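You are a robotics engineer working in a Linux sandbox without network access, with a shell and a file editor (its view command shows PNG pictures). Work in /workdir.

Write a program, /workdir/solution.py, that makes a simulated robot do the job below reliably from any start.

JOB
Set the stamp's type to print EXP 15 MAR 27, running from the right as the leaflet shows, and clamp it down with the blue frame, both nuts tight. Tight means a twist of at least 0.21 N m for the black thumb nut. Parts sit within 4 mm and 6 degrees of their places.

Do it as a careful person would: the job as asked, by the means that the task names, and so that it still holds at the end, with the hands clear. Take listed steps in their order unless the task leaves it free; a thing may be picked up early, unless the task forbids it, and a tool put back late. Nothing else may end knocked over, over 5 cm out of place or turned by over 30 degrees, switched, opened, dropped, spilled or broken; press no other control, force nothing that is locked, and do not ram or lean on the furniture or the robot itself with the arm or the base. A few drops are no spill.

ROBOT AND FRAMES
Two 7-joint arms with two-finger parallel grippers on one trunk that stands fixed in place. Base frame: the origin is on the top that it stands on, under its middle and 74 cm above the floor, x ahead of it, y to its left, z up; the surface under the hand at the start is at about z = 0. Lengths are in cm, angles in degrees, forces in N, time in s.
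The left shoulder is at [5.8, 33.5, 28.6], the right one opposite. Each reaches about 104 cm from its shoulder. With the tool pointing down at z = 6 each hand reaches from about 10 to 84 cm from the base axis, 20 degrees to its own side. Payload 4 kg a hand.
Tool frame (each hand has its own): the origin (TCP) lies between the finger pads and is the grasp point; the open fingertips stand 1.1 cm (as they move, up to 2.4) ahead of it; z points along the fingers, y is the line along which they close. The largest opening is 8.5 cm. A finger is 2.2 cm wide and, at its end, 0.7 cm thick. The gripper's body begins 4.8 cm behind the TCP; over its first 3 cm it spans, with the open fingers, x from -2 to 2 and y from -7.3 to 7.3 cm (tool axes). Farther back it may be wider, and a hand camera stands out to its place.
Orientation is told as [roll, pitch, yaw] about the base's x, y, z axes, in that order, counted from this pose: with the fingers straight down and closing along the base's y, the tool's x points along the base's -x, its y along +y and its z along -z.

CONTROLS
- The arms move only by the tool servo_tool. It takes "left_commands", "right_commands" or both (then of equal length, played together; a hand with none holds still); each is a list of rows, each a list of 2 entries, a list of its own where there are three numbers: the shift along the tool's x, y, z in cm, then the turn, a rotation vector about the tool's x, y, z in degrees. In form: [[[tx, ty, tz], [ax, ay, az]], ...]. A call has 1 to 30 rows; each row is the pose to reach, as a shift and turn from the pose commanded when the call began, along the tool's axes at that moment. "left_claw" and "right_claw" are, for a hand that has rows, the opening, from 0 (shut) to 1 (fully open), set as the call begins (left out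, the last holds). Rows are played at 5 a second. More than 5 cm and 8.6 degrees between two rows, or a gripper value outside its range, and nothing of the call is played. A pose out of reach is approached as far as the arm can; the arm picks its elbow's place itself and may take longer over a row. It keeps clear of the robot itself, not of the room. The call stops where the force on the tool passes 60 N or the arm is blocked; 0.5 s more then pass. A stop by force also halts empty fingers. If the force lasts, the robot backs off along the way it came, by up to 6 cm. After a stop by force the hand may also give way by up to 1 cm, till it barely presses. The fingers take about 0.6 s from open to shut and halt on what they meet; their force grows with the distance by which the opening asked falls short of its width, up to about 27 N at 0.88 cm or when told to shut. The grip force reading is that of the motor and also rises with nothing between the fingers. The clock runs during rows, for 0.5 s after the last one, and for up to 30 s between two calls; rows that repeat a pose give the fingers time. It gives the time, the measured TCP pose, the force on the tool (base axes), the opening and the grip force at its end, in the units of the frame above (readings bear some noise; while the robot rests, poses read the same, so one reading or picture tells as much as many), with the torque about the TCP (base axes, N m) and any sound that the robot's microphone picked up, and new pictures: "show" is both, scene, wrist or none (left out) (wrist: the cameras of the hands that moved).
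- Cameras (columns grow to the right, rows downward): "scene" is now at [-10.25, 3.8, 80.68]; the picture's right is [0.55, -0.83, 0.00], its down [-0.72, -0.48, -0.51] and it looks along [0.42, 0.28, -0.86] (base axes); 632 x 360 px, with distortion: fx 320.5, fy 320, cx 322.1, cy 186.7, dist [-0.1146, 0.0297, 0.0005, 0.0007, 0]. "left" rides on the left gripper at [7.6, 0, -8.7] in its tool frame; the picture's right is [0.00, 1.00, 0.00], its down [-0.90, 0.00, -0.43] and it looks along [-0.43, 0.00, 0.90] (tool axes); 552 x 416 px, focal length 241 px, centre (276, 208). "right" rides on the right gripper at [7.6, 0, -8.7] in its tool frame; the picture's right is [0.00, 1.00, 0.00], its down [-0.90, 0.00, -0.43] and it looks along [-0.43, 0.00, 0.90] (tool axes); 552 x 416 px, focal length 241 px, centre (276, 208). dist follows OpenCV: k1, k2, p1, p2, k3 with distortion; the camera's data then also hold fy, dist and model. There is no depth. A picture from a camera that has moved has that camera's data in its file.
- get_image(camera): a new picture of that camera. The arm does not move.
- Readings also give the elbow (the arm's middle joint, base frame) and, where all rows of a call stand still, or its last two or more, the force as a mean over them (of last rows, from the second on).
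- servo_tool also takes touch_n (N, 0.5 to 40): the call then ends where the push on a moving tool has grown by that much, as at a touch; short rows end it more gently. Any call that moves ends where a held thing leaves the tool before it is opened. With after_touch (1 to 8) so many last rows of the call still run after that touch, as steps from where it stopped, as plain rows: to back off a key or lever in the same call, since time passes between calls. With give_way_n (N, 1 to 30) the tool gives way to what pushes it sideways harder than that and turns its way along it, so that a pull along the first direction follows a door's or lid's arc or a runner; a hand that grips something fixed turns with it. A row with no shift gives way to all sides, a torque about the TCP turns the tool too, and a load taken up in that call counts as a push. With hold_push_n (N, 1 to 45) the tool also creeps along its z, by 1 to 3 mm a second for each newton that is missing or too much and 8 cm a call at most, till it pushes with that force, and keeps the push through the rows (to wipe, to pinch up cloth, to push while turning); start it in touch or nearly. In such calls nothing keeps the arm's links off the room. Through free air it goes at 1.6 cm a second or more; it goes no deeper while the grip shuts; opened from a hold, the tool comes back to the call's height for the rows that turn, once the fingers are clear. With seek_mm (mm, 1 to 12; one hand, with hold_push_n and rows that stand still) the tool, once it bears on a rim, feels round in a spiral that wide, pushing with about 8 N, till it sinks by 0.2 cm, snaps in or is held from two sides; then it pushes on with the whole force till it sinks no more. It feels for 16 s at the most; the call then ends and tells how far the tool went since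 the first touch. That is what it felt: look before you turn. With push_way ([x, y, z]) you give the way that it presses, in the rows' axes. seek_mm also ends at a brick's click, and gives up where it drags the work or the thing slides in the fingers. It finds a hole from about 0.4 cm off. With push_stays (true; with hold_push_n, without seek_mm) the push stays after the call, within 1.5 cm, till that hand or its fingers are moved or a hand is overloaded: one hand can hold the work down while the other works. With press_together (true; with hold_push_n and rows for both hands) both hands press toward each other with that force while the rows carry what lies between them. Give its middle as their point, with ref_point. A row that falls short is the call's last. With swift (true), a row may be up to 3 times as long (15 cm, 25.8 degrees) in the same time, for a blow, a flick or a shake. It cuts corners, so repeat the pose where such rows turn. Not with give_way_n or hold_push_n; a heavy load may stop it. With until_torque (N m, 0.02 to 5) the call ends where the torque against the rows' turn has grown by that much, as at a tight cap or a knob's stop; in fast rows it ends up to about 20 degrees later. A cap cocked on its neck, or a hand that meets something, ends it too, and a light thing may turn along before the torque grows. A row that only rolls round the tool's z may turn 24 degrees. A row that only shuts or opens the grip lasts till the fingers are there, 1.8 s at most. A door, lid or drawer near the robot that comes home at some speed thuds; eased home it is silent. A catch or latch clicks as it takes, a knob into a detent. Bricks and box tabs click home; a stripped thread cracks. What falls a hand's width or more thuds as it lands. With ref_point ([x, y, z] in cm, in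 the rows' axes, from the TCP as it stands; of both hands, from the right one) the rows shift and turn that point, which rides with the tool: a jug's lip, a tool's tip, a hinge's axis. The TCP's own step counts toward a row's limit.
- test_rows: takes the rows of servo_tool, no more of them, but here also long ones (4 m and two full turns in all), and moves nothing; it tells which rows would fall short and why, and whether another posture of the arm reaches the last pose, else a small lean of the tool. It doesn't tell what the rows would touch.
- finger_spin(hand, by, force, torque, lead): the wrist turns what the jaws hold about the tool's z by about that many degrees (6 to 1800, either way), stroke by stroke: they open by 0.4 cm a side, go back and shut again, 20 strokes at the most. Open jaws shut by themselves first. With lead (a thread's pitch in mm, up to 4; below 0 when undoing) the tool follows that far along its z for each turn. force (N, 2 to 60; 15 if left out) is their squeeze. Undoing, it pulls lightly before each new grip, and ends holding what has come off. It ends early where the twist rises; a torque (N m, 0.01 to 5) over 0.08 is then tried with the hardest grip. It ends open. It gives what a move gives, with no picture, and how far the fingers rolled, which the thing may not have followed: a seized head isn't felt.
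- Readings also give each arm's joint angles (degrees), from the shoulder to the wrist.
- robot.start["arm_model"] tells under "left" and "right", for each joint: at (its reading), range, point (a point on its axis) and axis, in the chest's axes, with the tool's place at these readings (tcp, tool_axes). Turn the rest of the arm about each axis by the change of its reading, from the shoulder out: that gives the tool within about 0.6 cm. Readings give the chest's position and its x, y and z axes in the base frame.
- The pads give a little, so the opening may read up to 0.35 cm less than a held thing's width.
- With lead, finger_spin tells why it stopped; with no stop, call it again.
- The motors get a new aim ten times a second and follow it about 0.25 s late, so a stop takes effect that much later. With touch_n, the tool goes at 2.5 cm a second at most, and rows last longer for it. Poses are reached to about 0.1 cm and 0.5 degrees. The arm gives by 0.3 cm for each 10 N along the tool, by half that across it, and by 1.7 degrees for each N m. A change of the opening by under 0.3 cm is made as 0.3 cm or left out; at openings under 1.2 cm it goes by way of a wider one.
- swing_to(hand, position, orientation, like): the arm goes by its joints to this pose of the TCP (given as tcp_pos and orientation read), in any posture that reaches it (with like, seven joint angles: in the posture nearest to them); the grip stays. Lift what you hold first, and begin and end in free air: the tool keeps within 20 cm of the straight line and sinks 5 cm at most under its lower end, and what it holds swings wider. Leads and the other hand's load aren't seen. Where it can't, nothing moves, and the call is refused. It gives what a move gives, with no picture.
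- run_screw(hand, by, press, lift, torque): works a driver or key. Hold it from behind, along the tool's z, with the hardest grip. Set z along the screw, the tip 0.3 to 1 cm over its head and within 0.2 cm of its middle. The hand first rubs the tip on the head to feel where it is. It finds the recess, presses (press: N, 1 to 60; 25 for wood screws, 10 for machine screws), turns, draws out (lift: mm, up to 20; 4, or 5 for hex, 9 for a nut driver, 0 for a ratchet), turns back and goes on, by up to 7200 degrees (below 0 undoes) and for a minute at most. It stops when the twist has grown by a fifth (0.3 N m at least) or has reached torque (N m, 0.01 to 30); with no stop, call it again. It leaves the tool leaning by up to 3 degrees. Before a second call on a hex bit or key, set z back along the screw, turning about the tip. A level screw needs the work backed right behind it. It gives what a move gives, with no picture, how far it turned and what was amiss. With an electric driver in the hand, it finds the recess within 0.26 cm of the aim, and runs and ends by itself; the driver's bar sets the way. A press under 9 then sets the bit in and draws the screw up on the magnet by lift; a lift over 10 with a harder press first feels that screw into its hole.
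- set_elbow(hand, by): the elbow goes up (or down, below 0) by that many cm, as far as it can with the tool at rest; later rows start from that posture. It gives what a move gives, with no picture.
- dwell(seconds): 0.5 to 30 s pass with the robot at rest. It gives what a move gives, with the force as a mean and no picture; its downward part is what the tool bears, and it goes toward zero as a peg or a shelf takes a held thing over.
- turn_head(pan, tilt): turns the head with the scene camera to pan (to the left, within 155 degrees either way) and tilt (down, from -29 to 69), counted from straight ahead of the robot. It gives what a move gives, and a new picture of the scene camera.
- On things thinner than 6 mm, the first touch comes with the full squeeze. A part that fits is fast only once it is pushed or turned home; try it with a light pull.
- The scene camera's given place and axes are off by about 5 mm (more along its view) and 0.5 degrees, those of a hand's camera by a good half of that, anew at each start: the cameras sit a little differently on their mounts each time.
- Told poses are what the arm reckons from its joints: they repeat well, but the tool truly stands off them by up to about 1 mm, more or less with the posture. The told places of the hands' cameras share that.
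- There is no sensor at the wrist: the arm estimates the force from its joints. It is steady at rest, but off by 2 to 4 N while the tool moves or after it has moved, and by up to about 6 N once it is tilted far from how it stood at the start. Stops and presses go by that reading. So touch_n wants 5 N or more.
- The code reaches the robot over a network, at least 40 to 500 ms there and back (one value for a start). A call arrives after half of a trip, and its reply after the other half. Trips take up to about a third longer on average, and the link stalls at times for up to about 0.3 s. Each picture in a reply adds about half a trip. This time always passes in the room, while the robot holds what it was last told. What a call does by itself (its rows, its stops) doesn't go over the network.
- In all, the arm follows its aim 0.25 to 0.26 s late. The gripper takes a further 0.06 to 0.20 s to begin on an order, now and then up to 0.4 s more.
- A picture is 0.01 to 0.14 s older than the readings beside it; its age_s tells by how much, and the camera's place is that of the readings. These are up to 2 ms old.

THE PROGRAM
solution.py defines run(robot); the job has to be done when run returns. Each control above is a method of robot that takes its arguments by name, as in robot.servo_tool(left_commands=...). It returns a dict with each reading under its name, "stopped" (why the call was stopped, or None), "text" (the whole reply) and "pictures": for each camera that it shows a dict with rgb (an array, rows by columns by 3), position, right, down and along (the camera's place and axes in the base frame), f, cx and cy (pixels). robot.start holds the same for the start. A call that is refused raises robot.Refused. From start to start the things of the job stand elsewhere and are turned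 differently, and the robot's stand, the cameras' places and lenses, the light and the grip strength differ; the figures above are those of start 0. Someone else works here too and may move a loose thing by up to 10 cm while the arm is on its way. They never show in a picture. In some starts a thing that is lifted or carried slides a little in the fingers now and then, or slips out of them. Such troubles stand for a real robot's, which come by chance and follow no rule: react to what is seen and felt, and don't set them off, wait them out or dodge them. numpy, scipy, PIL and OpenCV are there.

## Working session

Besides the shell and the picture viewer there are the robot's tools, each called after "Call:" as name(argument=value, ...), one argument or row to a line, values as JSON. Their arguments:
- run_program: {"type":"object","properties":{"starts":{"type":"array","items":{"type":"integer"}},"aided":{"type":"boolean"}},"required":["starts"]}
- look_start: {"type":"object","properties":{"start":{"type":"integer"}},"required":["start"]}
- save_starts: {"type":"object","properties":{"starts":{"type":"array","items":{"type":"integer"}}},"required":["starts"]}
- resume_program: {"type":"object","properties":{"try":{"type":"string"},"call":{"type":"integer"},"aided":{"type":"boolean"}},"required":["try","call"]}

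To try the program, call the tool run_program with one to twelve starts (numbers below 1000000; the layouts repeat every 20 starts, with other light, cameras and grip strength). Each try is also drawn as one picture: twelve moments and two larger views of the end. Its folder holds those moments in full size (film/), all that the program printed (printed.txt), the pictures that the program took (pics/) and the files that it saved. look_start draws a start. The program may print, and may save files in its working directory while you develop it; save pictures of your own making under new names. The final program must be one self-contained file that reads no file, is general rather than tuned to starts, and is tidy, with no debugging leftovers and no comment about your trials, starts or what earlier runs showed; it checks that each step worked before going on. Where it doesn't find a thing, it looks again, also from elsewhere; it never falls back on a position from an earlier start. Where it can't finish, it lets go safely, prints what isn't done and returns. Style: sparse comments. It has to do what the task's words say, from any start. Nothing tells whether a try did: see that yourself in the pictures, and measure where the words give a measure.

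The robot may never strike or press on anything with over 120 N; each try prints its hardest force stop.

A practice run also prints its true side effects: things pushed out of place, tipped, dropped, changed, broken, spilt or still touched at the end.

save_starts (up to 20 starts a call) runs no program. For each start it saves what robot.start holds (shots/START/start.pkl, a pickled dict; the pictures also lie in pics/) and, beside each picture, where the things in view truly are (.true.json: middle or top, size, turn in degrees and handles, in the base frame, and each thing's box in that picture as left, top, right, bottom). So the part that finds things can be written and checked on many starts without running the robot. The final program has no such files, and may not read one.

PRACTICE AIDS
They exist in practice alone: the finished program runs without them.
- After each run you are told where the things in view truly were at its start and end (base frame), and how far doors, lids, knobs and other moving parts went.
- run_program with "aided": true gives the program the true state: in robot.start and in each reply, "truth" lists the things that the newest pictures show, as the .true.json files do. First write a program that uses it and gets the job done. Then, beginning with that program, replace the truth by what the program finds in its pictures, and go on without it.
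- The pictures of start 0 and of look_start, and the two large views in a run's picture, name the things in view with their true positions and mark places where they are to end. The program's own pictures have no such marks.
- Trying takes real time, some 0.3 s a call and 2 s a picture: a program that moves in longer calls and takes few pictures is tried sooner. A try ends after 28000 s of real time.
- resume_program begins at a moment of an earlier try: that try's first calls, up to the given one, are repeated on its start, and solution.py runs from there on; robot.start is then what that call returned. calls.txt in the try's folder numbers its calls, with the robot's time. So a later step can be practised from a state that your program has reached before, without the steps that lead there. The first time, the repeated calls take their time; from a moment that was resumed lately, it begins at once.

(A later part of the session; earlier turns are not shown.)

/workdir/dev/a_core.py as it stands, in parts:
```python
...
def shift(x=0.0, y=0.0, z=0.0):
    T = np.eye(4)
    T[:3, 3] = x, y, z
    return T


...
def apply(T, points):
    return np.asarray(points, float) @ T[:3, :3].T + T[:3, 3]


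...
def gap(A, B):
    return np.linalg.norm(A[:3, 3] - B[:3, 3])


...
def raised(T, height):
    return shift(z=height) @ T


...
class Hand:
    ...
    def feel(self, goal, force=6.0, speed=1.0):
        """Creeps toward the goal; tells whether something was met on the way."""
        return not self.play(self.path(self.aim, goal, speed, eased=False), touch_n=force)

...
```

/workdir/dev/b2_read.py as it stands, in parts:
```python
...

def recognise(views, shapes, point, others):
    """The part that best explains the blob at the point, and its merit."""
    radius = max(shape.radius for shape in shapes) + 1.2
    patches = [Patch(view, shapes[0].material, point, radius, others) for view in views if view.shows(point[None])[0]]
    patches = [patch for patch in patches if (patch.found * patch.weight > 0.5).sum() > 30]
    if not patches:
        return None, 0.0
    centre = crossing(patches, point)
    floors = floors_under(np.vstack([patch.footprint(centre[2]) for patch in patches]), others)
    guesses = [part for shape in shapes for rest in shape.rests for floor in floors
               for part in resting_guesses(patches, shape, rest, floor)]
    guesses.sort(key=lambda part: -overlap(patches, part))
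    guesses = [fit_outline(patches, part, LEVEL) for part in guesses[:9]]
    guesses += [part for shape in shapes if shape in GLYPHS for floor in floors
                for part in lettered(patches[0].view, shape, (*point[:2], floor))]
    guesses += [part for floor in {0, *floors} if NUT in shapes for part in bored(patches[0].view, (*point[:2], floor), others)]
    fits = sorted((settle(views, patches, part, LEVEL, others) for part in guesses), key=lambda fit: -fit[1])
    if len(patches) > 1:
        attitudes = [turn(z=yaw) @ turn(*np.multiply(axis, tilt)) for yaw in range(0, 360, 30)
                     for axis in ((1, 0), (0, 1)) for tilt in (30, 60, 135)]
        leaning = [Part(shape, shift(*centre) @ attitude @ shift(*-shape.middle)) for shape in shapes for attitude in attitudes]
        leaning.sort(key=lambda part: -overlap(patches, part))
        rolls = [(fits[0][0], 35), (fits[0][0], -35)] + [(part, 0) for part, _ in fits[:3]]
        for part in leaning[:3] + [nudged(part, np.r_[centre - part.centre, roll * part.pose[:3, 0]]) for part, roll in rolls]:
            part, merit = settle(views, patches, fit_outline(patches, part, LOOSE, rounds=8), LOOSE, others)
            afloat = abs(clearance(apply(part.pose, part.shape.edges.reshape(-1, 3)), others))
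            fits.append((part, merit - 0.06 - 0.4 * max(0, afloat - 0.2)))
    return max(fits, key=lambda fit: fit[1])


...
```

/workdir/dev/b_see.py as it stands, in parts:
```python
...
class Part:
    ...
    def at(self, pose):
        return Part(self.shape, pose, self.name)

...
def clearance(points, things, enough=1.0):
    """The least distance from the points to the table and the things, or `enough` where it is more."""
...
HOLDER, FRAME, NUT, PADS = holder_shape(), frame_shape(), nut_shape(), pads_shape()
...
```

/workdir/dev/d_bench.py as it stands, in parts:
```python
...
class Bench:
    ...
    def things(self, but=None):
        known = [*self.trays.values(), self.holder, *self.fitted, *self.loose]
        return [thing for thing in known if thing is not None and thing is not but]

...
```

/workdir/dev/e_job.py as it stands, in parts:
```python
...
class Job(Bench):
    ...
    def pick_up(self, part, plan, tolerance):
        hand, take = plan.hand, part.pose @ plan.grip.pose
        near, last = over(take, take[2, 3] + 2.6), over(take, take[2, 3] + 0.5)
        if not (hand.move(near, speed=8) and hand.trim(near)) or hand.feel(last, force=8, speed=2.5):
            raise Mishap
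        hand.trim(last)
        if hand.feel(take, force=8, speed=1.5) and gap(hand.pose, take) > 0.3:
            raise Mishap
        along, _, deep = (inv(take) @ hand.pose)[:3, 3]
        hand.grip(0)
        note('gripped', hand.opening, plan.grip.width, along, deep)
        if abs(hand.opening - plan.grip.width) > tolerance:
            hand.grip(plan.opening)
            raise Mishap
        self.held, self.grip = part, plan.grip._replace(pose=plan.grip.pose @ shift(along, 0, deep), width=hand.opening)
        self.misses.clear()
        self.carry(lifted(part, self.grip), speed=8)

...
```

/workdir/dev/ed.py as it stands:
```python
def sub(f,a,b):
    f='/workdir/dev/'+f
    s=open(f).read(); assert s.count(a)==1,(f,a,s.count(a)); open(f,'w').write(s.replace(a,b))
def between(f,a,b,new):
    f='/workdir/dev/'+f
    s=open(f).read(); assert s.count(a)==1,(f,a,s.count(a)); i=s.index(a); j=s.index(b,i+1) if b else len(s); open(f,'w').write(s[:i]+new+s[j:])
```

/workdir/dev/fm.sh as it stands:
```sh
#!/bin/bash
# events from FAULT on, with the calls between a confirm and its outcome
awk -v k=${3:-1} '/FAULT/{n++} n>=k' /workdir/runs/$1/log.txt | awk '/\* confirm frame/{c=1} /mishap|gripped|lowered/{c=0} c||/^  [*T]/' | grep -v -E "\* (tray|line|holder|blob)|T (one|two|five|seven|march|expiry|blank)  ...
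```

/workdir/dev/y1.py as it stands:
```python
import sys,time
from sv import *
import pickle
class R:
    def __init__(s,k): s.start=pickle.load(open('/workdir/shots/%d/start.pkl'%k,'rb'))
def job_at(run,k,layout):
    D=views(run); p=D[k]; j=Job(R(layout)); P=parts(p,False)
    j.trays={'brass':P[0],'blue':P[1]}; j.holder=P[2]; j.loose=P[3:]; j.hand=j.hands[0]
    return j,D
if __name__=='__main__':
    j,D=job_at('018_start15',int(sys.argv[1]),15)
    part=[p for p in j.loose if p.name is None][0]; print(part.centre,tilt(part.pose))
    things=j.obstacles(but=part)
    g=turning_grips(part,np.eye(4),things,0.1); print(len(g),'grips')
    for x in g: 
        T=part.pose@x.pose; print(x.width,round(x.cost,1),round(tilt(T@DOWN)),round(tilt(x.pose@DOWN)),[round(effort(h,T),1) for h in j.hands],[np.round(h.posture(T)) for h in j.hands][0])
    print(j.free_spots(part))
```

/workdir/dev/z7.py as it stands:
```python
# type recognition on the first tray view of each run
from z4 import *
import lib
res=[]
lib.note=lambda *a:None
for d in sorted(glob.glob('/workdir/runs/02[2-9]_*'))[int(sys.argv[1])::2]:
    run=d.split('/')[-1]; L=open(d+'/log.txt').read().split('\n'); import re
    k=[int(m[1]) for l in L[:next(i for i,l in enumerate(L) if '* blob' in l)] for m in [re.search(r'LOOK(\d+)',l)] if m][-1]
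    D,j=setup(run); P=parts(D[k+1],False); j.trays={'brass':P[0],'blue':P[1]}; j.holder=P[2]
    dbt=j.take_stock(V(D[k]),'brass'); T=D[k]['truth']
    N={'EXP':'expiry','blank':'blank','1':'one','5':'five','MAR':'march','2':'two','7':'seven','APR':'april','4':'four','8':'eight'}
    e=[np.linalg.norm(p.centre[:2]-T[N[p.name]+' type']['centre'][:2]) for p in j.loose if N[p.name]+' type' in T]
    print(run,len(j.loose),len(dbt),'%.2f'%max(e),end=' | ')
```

```bash
cd /workdir/dev; grep -m3 -E "drag|inspect" ../runs/026_start195/log.txt; grep "T clamp frame" ../runs/026_start195/log.txt | tail -2; grep -n "inspect" -B3 ../runs/026_start195/log.txt | grep -o "LOOK.*" | head -1; python z4.py 026_start195 026_start184 026_start196 026_start198| sed -e 's/np.float64//g' -e 's/array//g'; ./fm.sh 026_start184 42 | cut -c1-120
```

```text
  * inspect 3 (None [22.12 -8.52 0.84] 5.92 12.10) 0.98
  * drag [22.19 -9.09 3.29] ()
  * inspect 3 (None [22.12 -8.52 0.87] 5.90 12.16) 0.98
  T clamp frame [22.3, -8.0, 7.0] 6.0 0
  T clamp frame [22.1, -8.4, 1.0] 6.0 13
LOOK35  
026_start195 36 [22.1 -8.5  0.8] roll 12 pitch -2 0.99 | direct None | rescue None 1.1s
drag [22.19  -9.087  3.291] []
026_start184 35 [ 24.7 -18.1   0.8] roll -18 pitch -0 1.11 | direct None | rescue ('left', ([ 0.  , -1.45,  0.12]), 1.1, ([36.,  0.])) 2.8s
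026_start184 43 [29.7  0.5  0.2] roll 0 pitch 0 1.16 | direct ('left', ([0.  , 0.  , 0.12]), 4.0, ([ 21., -11.])) | rescue ('left', ([0.  , 0.  , 0.12]), 4.0, ([30.,  0.])) 2.6s
026_start184 53 [28.6  2.9  0.2] roll 0 pitch 0 1.18 | direct ('left', ([0.  , 0.  , 0.12]), 4.0, ([ 21., -11.])) | rescue ('left', ([0.  , 0.  , 0.12]), 4.0, ([34.,  0.])) 2.6s
026_start184 59 [24.9 -2.6  0.2] roll 0 pitch 0 1.18 | direct ('left', ([0.  , 0.  , 0.12]), 4.0, ([ 22., -11.])) | rescue ('left', ([0.  , 1.45, 0.12]), 1.1, ([30.,  0.])) 2.2s
026_start196 32 [ 26.  -26.7   2.4] roll -31 pitch 4 1.14 | direct None | rescue ('right', ([ 2.5 , -1.45,  0.09]), 1.1, ([14., -7.])) 1.6s
026_start196 38 [ 36.  -12.5   0.2] roll 0 pitch 0 1.13 | direct ('left', ([0.  , 0.  , 0.12]), 4.0, ([ 25., -14.])) | rescue ('left', ([0.  , 0.  , 0.12]), 4.0, ([14., -7.])) 2.9s
026_start198 59 [ 23.8 -14.7   1.5] roll -44 pitch -0 1.13 | direct None | rescue None 0.7s
drag [ 23.731 -15.619   3.478] [-7.979  0.573  0.   ]
026_start198 63 [ 16.2 -14.7   1.1] roll -25 pitch -0 1.03 | direct None | rescue None 1.1s
drag [ 16.13  -15.43    3.304] [-0.145 -1.995  0.   ]
026_start198 67 [ 16.1 -16.7   0.2] roll 0 pitch 0 1.17 | direct None | rescue ('left', ([0.  , 1.45, 0.12]), 1.1, ([22.,  0.])) 1.5s
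  * FAULT ('frame', 'drop', 0.45, (0, 0), (0, 0, 0))
  T clamp frame [24.8, -18.6, 7.0] -1.0 0
  T clamp frame [24.8, -18.1, 0.9] -5.0 18
  * SLIP frame [24.79 -18.69 6.99]
  * mishap
  * inspect 3 (None [24.72 -18.14 0.79] -4.83 162.27) 1.10
  * plan frame right lean 17.73 0.00 width 1.10 2.50 cost 2.90
  * confirm frame frame [24.79 -18.14 0.79] [0.07 -0.00 0.00] 0.07 1.19
#193 340s r [24.8, -17.99, 6.05] [17.6, -0.3, 175.5] F[-0.3, 0.7, 1.5] o2.52    
#194 342s r [24.83, -18.67, 3.93] [17.5, -0.3, 175.5] F[0.2, 1.3, 0.2] o2.52 uch_n=8   
#195 343s r [24.72, -18.7, 3.94] [17.5, -0.3, 175.5] F[0.0, 0.7, 0.0] o2.52    
#196 344s r [24.7, -18.79, 3.45] [17.6, -0.3, 175.5] F[-0.7, 0.5, -0.7] o2.52 uch_n=8   
#197 346s r [24.7, -18.8, 3.44] [17.5, -0.3, 175.4] F[-0.7, 1.0, -0.7] o1.08 _claw=0.0   
  T clamp frame [24.8, -18.1, 0.8] -4.0 18
  * gripped 1.08 1.10 -0.04 -0.04
  T clamp frame [24.7, -18.1, 7.0] -4.0 18
  T clamp frame [30.0, 0.5, 6.5] 30.0 0
  T clamp frame [30.0, 0.4, 2.9] 30.0 0
  T clamp frame [30.0, 0.5, 2.0] 30.0 0
  T clamp frame [30.0, 0.4, 0.4] 30.0 0
  * lowered frame [-0.07 0.06 0.06] [-3.40 0.40 0.20]
  T clamp frame [30.0, 0.4, 0.3] 30.0 0
  * confirm frame frame [29.93 0.41 0.25] [-0.07 0.04 0.00] 0.43 1.16
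  * plan frame right lean 0.00 0.00 width 4.00 5.40 cost 4.20
#207 364s r [29.8, 0.5, 8.72] [0.0, -0.2, -150.4] F[-0.2, 0.1, -0.9] o5.40 _claw=0.64   
#209 365s r [29.81, 0.5, 8.74] [0.0, -0.2, -150.4] F[-0.3, 0.0, -0.9] o5.40  LOOK38  
  * confirm frame frame [29.90 0.45 0.25] [-0.02 0.04 0.00] 0.08 1.14
#210 367s r [29.83, 0.48, 4.96] [0.0, -0.2, -150.4] F[-1.1, 0.6, -0.6] o5.40    
#211 368s r [29.82, 0.45, 2.83] [0.0, -0.2, -150.4] F[-2.1, -0.1, -0.5] o5.40 uch_n=8   
#212 370s r [29.94, 0.46, 2.85] [0.0, -0.2, -150.4] F[-2.0, 0.1, -0.5] o5.40    
#213 371s r [29.91, 0.44, 2.44] [0.0, -0.2, -150.4] F[-0.9, -0.1, -1.1] o5.40 uch_n=8   
#214 373s r [29.94, 0.57, 2.77] [-0.2, 0.1, -150.4] F[-1.8, 0.1, 7.2] o0.00 _claw=0.0   
  T clamp frame [29.4, 1.3, 0.2] 30.0 0
  * gripped 0.00 4.00 0.00 -0.09
  T clamp frame [29.9, 0.5, 0.3] 30.0 0
  * mishap
  * inspect 3 (None [29.73 0.51 0.25] 29.65 0.00) 1.16
  * plan frame right lean 0.00 0.00 width 4.00 5.40 cost 4.20
  * confirm frame frame [29.79 0.50 0.25] [0.06 -0.01 0.00] 0.08 1.13
#236 405s r [29.76, 0.51, 4.97] [0.1, -0.2, -150.1] F[-2.3, 0.6, -0.2] o5.45    
#237 407s r [29.82, 0.51, 2.9] [0.1, -0.2, -150.1] F[-1.1, -1.8, -1.6] o5.45 uch_n=8   
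#238 408s r [29.77, 0.53, 2.41] [0.1, -0.2, -150.1] F[0.6, -1.0, -0.9] o5.45 uch_n=8   
```

```bash
cd /workdir/dev; python - <<'E'
from ed import *
sub('e_job.py','''        if hand.feel(take, force=8, speed=1.5) and gap(hand.pose, take) > 0.3:
''','''        if hand.feel(raised(take, -0.1 * (part.shape is FRAME)), force=8, speed=1.5) and gap(hand.pose, take) > 0.3:
''')
sub('b2_read.py','''def recognise(views''','''def eased_out(part, others):
    """The part shifted by a little, so that it cuts least into the table and the things."""
    outline = apply(part.pose, part.shape.edges.reshape(-1, 3))
    steps = np.array(list(product(np.arange(-0.2, 0.21, 0.1), np.arange(-0.2, 0.21, 0.1), np.arange(0, 0.31, 0.05))))
    step = max(steps, key=lambda step: min(0, clearance(outline + step, others)) - 0.3 * np.linalg.norm(step))
    return part.at(shift(*step) @ part.pose)


def recognise(views''')
sub('b2_read.py',"fits.append((part, merit - 0.06 - 0.4 * max(0, afloat - 0.2)))","fits.append((eased_out(part, others), merit - 0.06 - 0.4 * max(0, afloat - 0.2)))")
E
(python z4.py 026_start195 025_start195 024_start95 023_start63 026_start198 024_start98 024_start81 | sed -e 's/np.float64//g' -e 's/array//g' | grep -v "direct ('" > /tmp/a.txt &) ; cat z6.py | head -30; python z7.py 0 | tail -12; cat /tmp/a.txt
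```

```text
# frame recognition on every inspect / blob of the fault runs, against the truth
from z4 import *
import re
bad=n=0
for d in sorted(glob.glob('/workdir/runs/02[3-9]_*')):
    run=d.split('/')[-1]; L=open(d+'/log.txt').read().split('\n')
    if not any('SLIP frame' in l for l in L): continue
    D=views(run); k=0; on=False; blob=None; seen=[]; out=[]
    for l in L:
        if 'SLIP frame' in l: on=True
        if 'STEP' in l: on=False
        m=re.search(r'LOOK(\d+)',l)
        if m: k=int(m[1])
        m=re.search(r'\* blob \[(.*?)\]',l)
        if m and on: blob=np.array(m[1].split(),float); ks=[k]
        elif on and '* inspect' in l: ks=list(range(k-int(l.split()[2])+1,k+1))
        else: continue
        if not ks: continue
        t=D[k]['truth']['clamp frame']; key=(tuple(np.round(t['centre'])),len(ks))
        if seen.count(key)>1: continue
        seen.append(key); P=[p for p in parts(D[k],False) if p.shape is not FRAME]
        part,merit=recognise([V(D[i]) for i in ks],[FRAME],blob,P)
        if part is None: out.append('none'); continue
        e=np.linalg.norm(part.centre-t['centre']); et=abs(min(tilt(part.pose),180-tilt(part.pose))-min(t['tilt'],180-t['tilt']))
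        if len(ks)==1: out.append('(%.2f)'%merit)
        else:
            n+=1; b=e>.3 or et>5; bad+=b; out.append('%.2f'%merit+(' BAD k%d e%.1f t%.0f/%.0f'%(k,e,et,t['tilt']) if b else ''))
    print(run,*out)
print(bad,n)
022_start40 10 0 0.09 | 022_start44 10 0 0.12 | 022_start55 10 0 0.19 | 022_start57 10 0 0.12 | 023_start61 9 1 0.11 | 023_start63 9 1 0.14 | 023_start67 10 0 0.23 | 023_start69 9 1 0.11 | 024_start81 10 0 0.21 | 024_start83 10 0 0.11 | 024_start88 10 0 0.07 | 024_start95 10 0 0.08 | 025_start180 10 0 0.11 | 025_start184 9 1 0.12 | 025_start190 9 1 0.07 | 025_start196 10 0 0.11 | 026_start181 9 0 0.16 | 026_start184 9 1 0.12 | 026_start188 9 1 0.08 | 026_start196 10 0 0.04 | 026_start195 36 [22.1 -8.5  0.8] roll 12 pitch -2 0.99 | direct None | rescue None 1.7s
drag [22.19  -9.087  3.291] []
025_start195 43 [22.1 -6.8  1.7] roll -44 pitch -1 1.02 | direct None | rescue None 1.0s
drag [22.238 -7.76   3.643] [-7.91  -1.196  0.   ]
025_start195 47 [14.7 -8.4  1. ] roll -24 pitch -0 1.05 | direct None | rescue None 1.3s
drag [14.846 -9.051  3.277] []
024_start95 89 [21.9 -8.6  1. ] roll -8 pitch -2 1.06 | direct None | rescue ('left', ([-5.  , -1.45,  0.12]), 1.1, ([28., 10.])) 1.5s
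023_start63 40 [21.2  4.   1.7] roll -44 pitch -0 0.93 | direct None | rescue ('right', ([ 5.  , -1.45,  0.12]), 1.1, ([14.,  0.])) 0.4s
026_start198 59 [ 23.8 -14.7   1.6] roll -44 pitch -0 1.13 | direct None | rescue None 0.7s
drag [ 23.731 -15.619   3.528] [-7.979  0.573  0.   ]
026_start198 63 [ 16.2 -14.7   1.1] roll -25 pitch -0 1.03 | direct None | rescue None 1.3s
drag [ 16.13  -15.43    3.354] [-0.145 -1.995  0.   ]
026_start198 67 [ 16.1 -16.7   0.2] roll 0 pitch 0 1.17 | direct None | rescue ('left', ([0.  , 1.45, 0.12]), 1.1, ([22.,  0.])) 1.4s
024_start98 32 [ 23.6 -16.    1. ] roll -22 pitch -0 1.13 | direct None | rescue ('left', ([ 0.  ,  1.45, -0.1 ]), 1.1, ([36.,  0.])) 1.6s
024_start98 38 [ 23.6 -15.3   1.1] roll -25 pitch -0 1.12 | direct None | rescue None 1.7s
drag [ 23.54  -15.986   3.348] [-7.977  0.608  0.   ]
024_start98 44 [ 23.6 -16.8   0.2] roll 0 pitch 0 1.16 | direct None | rescue ('left', ([2.5 , 1.45, 0.12]), 1.1, ([30.,  0.])) 1.0s
024_start81 46 [29.2 -4.   1.1] roll -25 pitch 0 1.12 | direct None | rescue None 1.7s
drag [29.842 -3.951  3.338] [4.    0.003 0.   ]
024_start81 87 [24.1 -3.7  4.5] roll -55 pitch -0 1.09 | direct None | rescue ('left', ([ 0.  , -0.8 ,  0.25]), 0.5, ([36.,  1.])) 3.5s
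024_start81 110 [22.8 -3.7  4.7] roll -88 pitch 0 0.88 | direct None | rescue ('left', ([ 0.  , -0.8 ,  0.25]), 0.5, ([36.,  1.])) 1.3s
```

```bash
cd /workdir/dev; ls; wc -l a_core.py b_see.py b2_read.py c_plan.py d_bench.py e_job.py; cat build.py
```

```text
a_core.py
b2_read.py
b_see.py
base.py
build.py
c_aided.py
c_plan.py
crops.py
d_bench.py
d_collect.py
dat.py
dbg.py
e1.py
e2.py
e3.py
e4.py
e5.py
e6.py
e7.py
e_job.py
ed.py
f_faults.py
faults.txt
fit0.py
fl.sh
fm.sh
g1.pkl
g1.py
g2.py
g3.py
lib.py
mg.py
mkf.py
mont.py
res.py
sm.py
sv.py
t1.py
t10.py
t11.py
t12.py
t13.py
t2.py
t3.py
t4.py
t5.py
t6.py
t7.py
t8.py
t9.py
vis.py
w1.py
x1.py
y1.py
y2.py
y3.py
y4.out
y4.py
y5.py
y6.py
y7.py
y8.py
y9.py
z1.py
z10.py
z11.py
z12.py
z13.py
z2.py
z3.py
z4.py
z5.py
z6.py
z7.py
z8.py
z9.py
  241 a_core.py
  444 b_see.py
  200 b2_read.py
  141 c_plan.py
  302 d_bench.py
  509 e_job.py
 1837 total
import sys,re
s=''.join(open('/workdir/dev/%s.py'%f).read() for f in('a_core','b_see','b2_read','c_plan','d_bench','e_job'))
if 'final' in sys.argv:
    s=''.join(l for l in s.splitlines(True) if not re.match(r'\s*note\(',l))
else:
    s+=open('/workdir/dev/dbg.py').read()
    for f in sys.argv[1:]: s+=open('/workdir/dev/%s.py'%f).read()
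open('/workdir/solution.py','w').write(s); compile(s,'solution.py','exec'); print(len(s.splitlines()),'lines')
```

```bash
cd /workdir/dev; cat a_core.py
```

```text
"""Sets the date stamp's type, clamps it with the blue frame and tightens both nuts.

Lengths are in cm, angles in degrees; poses are 4 x 4 matrices in the base frame.
"""
from collections import namedtuple
from functools import lru_cache, partial
from itertools import product

import cv2
import numpy as np
from scipy.ndimage import gaussian_filter1d
from scipy.spatial import ConvexHull
from scipy.spatial.transform import Rotation


class Failed(Exception):
    """A step can't be done."""


class Mishap(Exception):
    """A part isn't where it should be, in the hand or on the table."""


# ---------------------------------------------------------------- geometry

def wrap(angle):
    return (angle + 180.0) % 360.0 - 180.0


def turn(x=0.0, y=0.0, z=0.0):
    T = np.eye(4)
    T[:3, :3] = cv2.Rodrigues(np.radians([x, y, z]))[0]
    return T


def shift(x=0.0, y=0.0, z=0.0):
    T = np.eye(4)
    T[:3, 3] = x, y, z
    return T


def inv(T):
    return np.linalg.inv(T)


def apply(T, points):
    return np.asarray(points, float) @ T[:3, :3].T + T[:3, 3]


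def rotvec(T):
    return Rotation.from_matrix(T[:3, :3]).as_rotvec(degrees=True)


def bearing(v):
    return np.degrees(np.arctan2(v[1], v[0]))


def gap(A, B):
    return np.linalg.norm(A[:3, 3] - B[:3, 3])


def angle(A, B):
    return np.linalg.norm(rotvec(inv(A) @ B))


def tilt(T):
    return np.degrees(np.arccos(np.clip(T[2, 2], -1, 1)))


def raised(T, height):
    return shift(z=height) @ T


def over(T, height):
    """The tool pose at that height, or higher, from which open fingers come down to T."""
    way = np.array([0, 0, 1.0]) - T[2, 1] * T[:3, 1]
    return shift(*(way * max(0, height - T[2, 3]) / way[2])) @ T


# ---------------------------------------------------------------- arms

DOWN = turn(x=180)
UPPER_ARM, FOREARM, WRIST_TO_TCP = 42.08, 31.43, 30.95
NEAREST, FARTHEST = 25.2, 72.0
ROW_TIME = 0.2


def tip_length(opening):
    """How far the fingertips stand ahead of the TCP."""
    return np.sqrt(5.72 ** 2 - (opening / 2 - 0.54) ** 2) - 3.3


def lean_and_heading(T):
    axis = np.cross([0, 0, -1.0], T[:3, 2])
    size = np.linalg.norm(axis)
    lean = axis / max(size, 1e-9) * np.degrees(np.arctan2(size, -T[2, 2]))
    return lean, bearing((turn(*-lean) @ T)[:3, 0])


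class Hand:
    def __init__(self, robot, name):
        self.robot, self.name = robot, name
        self.side = 1 if name == 'left' else -1
        axis = robot.start['arm_model'][name]['point'][0]
        self.shoulder = np.add(robot.start['chest position'], [axis[0], axis[1], 0])
        self.mount, self.mount_support = None, 0.0
        self.parked = False
        self.read(robot.start)
        self.aim = self.pose

    def read(self, reply):
        angles = reply[self.name + '_orientation']
        self.pose = shift(*reply[self.name + '_tcp_pos'])
        self.pose[:3, :3] = Rotation.from_euler('xyz', angles, degrees=True).as_matrix() @ np.diag([-1, 1, -1])
        self.opening = reply[self.name + '_opening']
        self.force = np.array(reply[self.name + '_contact_force'])
        self.stopped = reply['stopped']
        return reply

    def reach(self, T):
        return T[:3, 3] - WRIST_TO_TCP * T[:3, 2] - self.shoulder

    def posture(self, T):
        """Joint angles for this tool pose with the elbow straight up."""
        w = self.reach(T)
        d, a, b = np.linalg.norm(w), UPPER_ARM, FOREARM
        bend = 180 - np.degrees(np.arccos(np.clip((a * a + b * b - d * d) / (2 * a * b), -1, 1)))
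        lift = np.degrees(np.arccos(w[2] / d) - np.arccos(np.clip((a * a + d * d - b * b) / (2 * a * d), -1, 1)))
        W = inv(turn(z=bearing(w)) @ turn(y=lift + bend)) @ T
        twist, pitch = bearing(W[:2, 2]), np.degrees(np.arccos(np.clip(W[2, 2], -1, 1)))
        roll = wrap(bearing([-W[2, 0], W[2, 1]]) - 180)
        return [-self.side * bearing(w), lift, 0.0, bend, self.side * twist, pitch, self.side * roll]

    def strain(self, T):
        """A cost that grows toward the arm's limits; infinite beyond them."""
        d, q = np.linalg.norm(self.reach(T)), self.posture(T)
        if not NEAREST <= d <= FARTHEST or abs(q[6]) > 160 or not 8 < q[5] < 112 or abs(q[4]) > 110:
            return np.inf
        return max(0, d - 69.5) + max(0, 27 - d) + abs(q[6]) / 60

    def between(self, A, B, fractions):
        """Poses on the way from A to B that keep the wrist within its ranges."""
        (lean_a, head_a), (lean_b, head_b) = lean_and_heading(A), lean_and_heading(B)
        az_a, az_b = bearing(self.reach(A)), bearing(self.reach(B))
        sweep = wrap(head_b - az_b) - wrap(head_a - az_a) + az_b - az_a
        if abs(wrap(sweep)) < 30:
            sweep = wrap(sweep)
        nearest = min(NEAREST + 0.5, np.linalg.norm(self.reach(A)), np.linalg.norm(self.reach(B)))
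        poses = []
        for s in fractions:
            T = shift(*(A[:3, 3] * (1 - s) + B[:3, 3] * s))
            T = T @ turn(*(lean_a * (1 - s) + lean_b * s)) @ turn(z=head_a + sweep * s) @ DOWN
            w = self.reach(T)
            if np.linalg.norm(w) < nearest:
                T[:2, 3] += w[:2] * (np.sqrt(nearest ** 2 - w[2] ** 2) / np.linalg.norm(w[:2]) - 1)
            poses.append(T)
        return poses

    def path(self, A, B, speed, eased):
        probe = self.between(A, B, np.linspace(0, 1, 9))
        steps = [inv(P) @ Q for P, Q in zip(probe, probe[1:])]
        rows = 8 * max(max(np.linalg.norm(S[:3, 3]) / (speed * ROW_TIME), np.linalg.norm(rotvec(S)) / 7.5)
                       for S in steps)
        count = int(np.ceil(rows * (1.3 if eased else 1.0) + 1e-6))
        s = np.arange(1, count + 1) / count
        return self.between(A, B, s - 0.045 * np.sin(2 * np.pi * s) if eased else s)

    def rows(self, poses):
        steps = [inv(self.aim) @ T for T in poses]
        return [[S[:3, 3].tolist(), rotvec(S).tolist()] for S in steps]

    def play(self, poses, opening=None, **options):
        """Plays the poses as rows; tells whether they ran to the end."""
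        self.parked = False
        if opening is not None:
            options[self.name + '_claw'] = float(np.clip(opening / 8.5, 0, 1))
        for k in range(0, len(poses), 22):
            part = poses[k:k + 22]
            reply = self.read(self.robot.servo_tool(**{self.name + '_commands': self.rows(part)}, **options))
            if self.stopped or gap(self.pose, part[-1]) > 1.0 or 'out of reach' in reply['text']:
                self.aim = self.pose
                return False
            self.aim = part[-1]
        return True

    def move(self, *goals, speed=20.0, hold=1, **options):
        poses = []
        for A, B in zip((self.aim,) + goals, goals):
            poses += self.path(A, B, speed, eased=speed > 5)
        return self.play(poses + [goals[-1]] * hold, **options) and gap(self.pose, goals[-1]) < 0.6

    def grip(self, opening):
        return self.play([self.aim] * 2, opening)

    def trim(self, goal):
        """Takes out what the arm stands off the goal, sideways first of all."""
        for _ in range(2):
            error = goal[:3, 3] - self.pose[:3, 3]
            if np.abs(error * [1, 1, 0.5]).max() < 0.075:
                break
            if not self.play([shift(*error) @ self.aim] * 2):
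                return False
        self.aim = goal
        return gap(self.pose, goal) < 0.3

    def look(self):
        return self.read(self.robot.servo_tool(**{self.name + '_commands': self.rows([self.aim])}, show='wrist'))

    def feel(self, goal, force=6.0, speed=1.0):
        """Creeps toward the goal; tells whether something was met on the way."""
        return not self.play(self.path(self.aim, goal, speed, eased=False), touch_n=force)

    def can_follow(self, goals):
        poses = [T for A, B in zip([self.aim] + goals, goals) for T in self.between(A, B, [0.34, 0.67, 1.0])]
        reply = self.robot.test_rows(**{self.name + '_commands': self.rows(poses)})
        return 'would fall short' not in reply['text']

    def swing(self, T):
        angles = Rotation.from_matrix(T[:3, :3] @ np.diag([-1, 1, -1])).as_euler('xyz', degrees=True)
        try:
            self.read(self.robot.swing_to(hand=self.name, position=T[:3, 3].tolist(), orientation=angles.tolist(),
                                          like=[float(q) for q in self.posture(T)]))
        except self.robot.Refused:
            return False
        self.parked = False
        self.aim = self.pose
        return not self.stopped and gap(self.pose, T) < 1.0

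    def park(self):
        """Folds the arm up over its own base, clear of the work and the other arm."""
        if self.parked:
            return
        high = raised(self.aim, max(0, 20 - self.aim[2, 3]))
        if high[0, 3] > 40:
            high = raised(high, max(0, 36 - high[2, 3]))
            self.move(high)
            high = shift(x=40 - high[0, 3]) @ high
        if gap(high, self.aim) > 0.1:
            self.move(high)
        rest = shift(*self.shoulder) @ turn(z=-10) @ shift(32, 0, 33) @ DOWN @ turn(y=30)
        self.parked = self.swing(rest) or self.move(rest)
```

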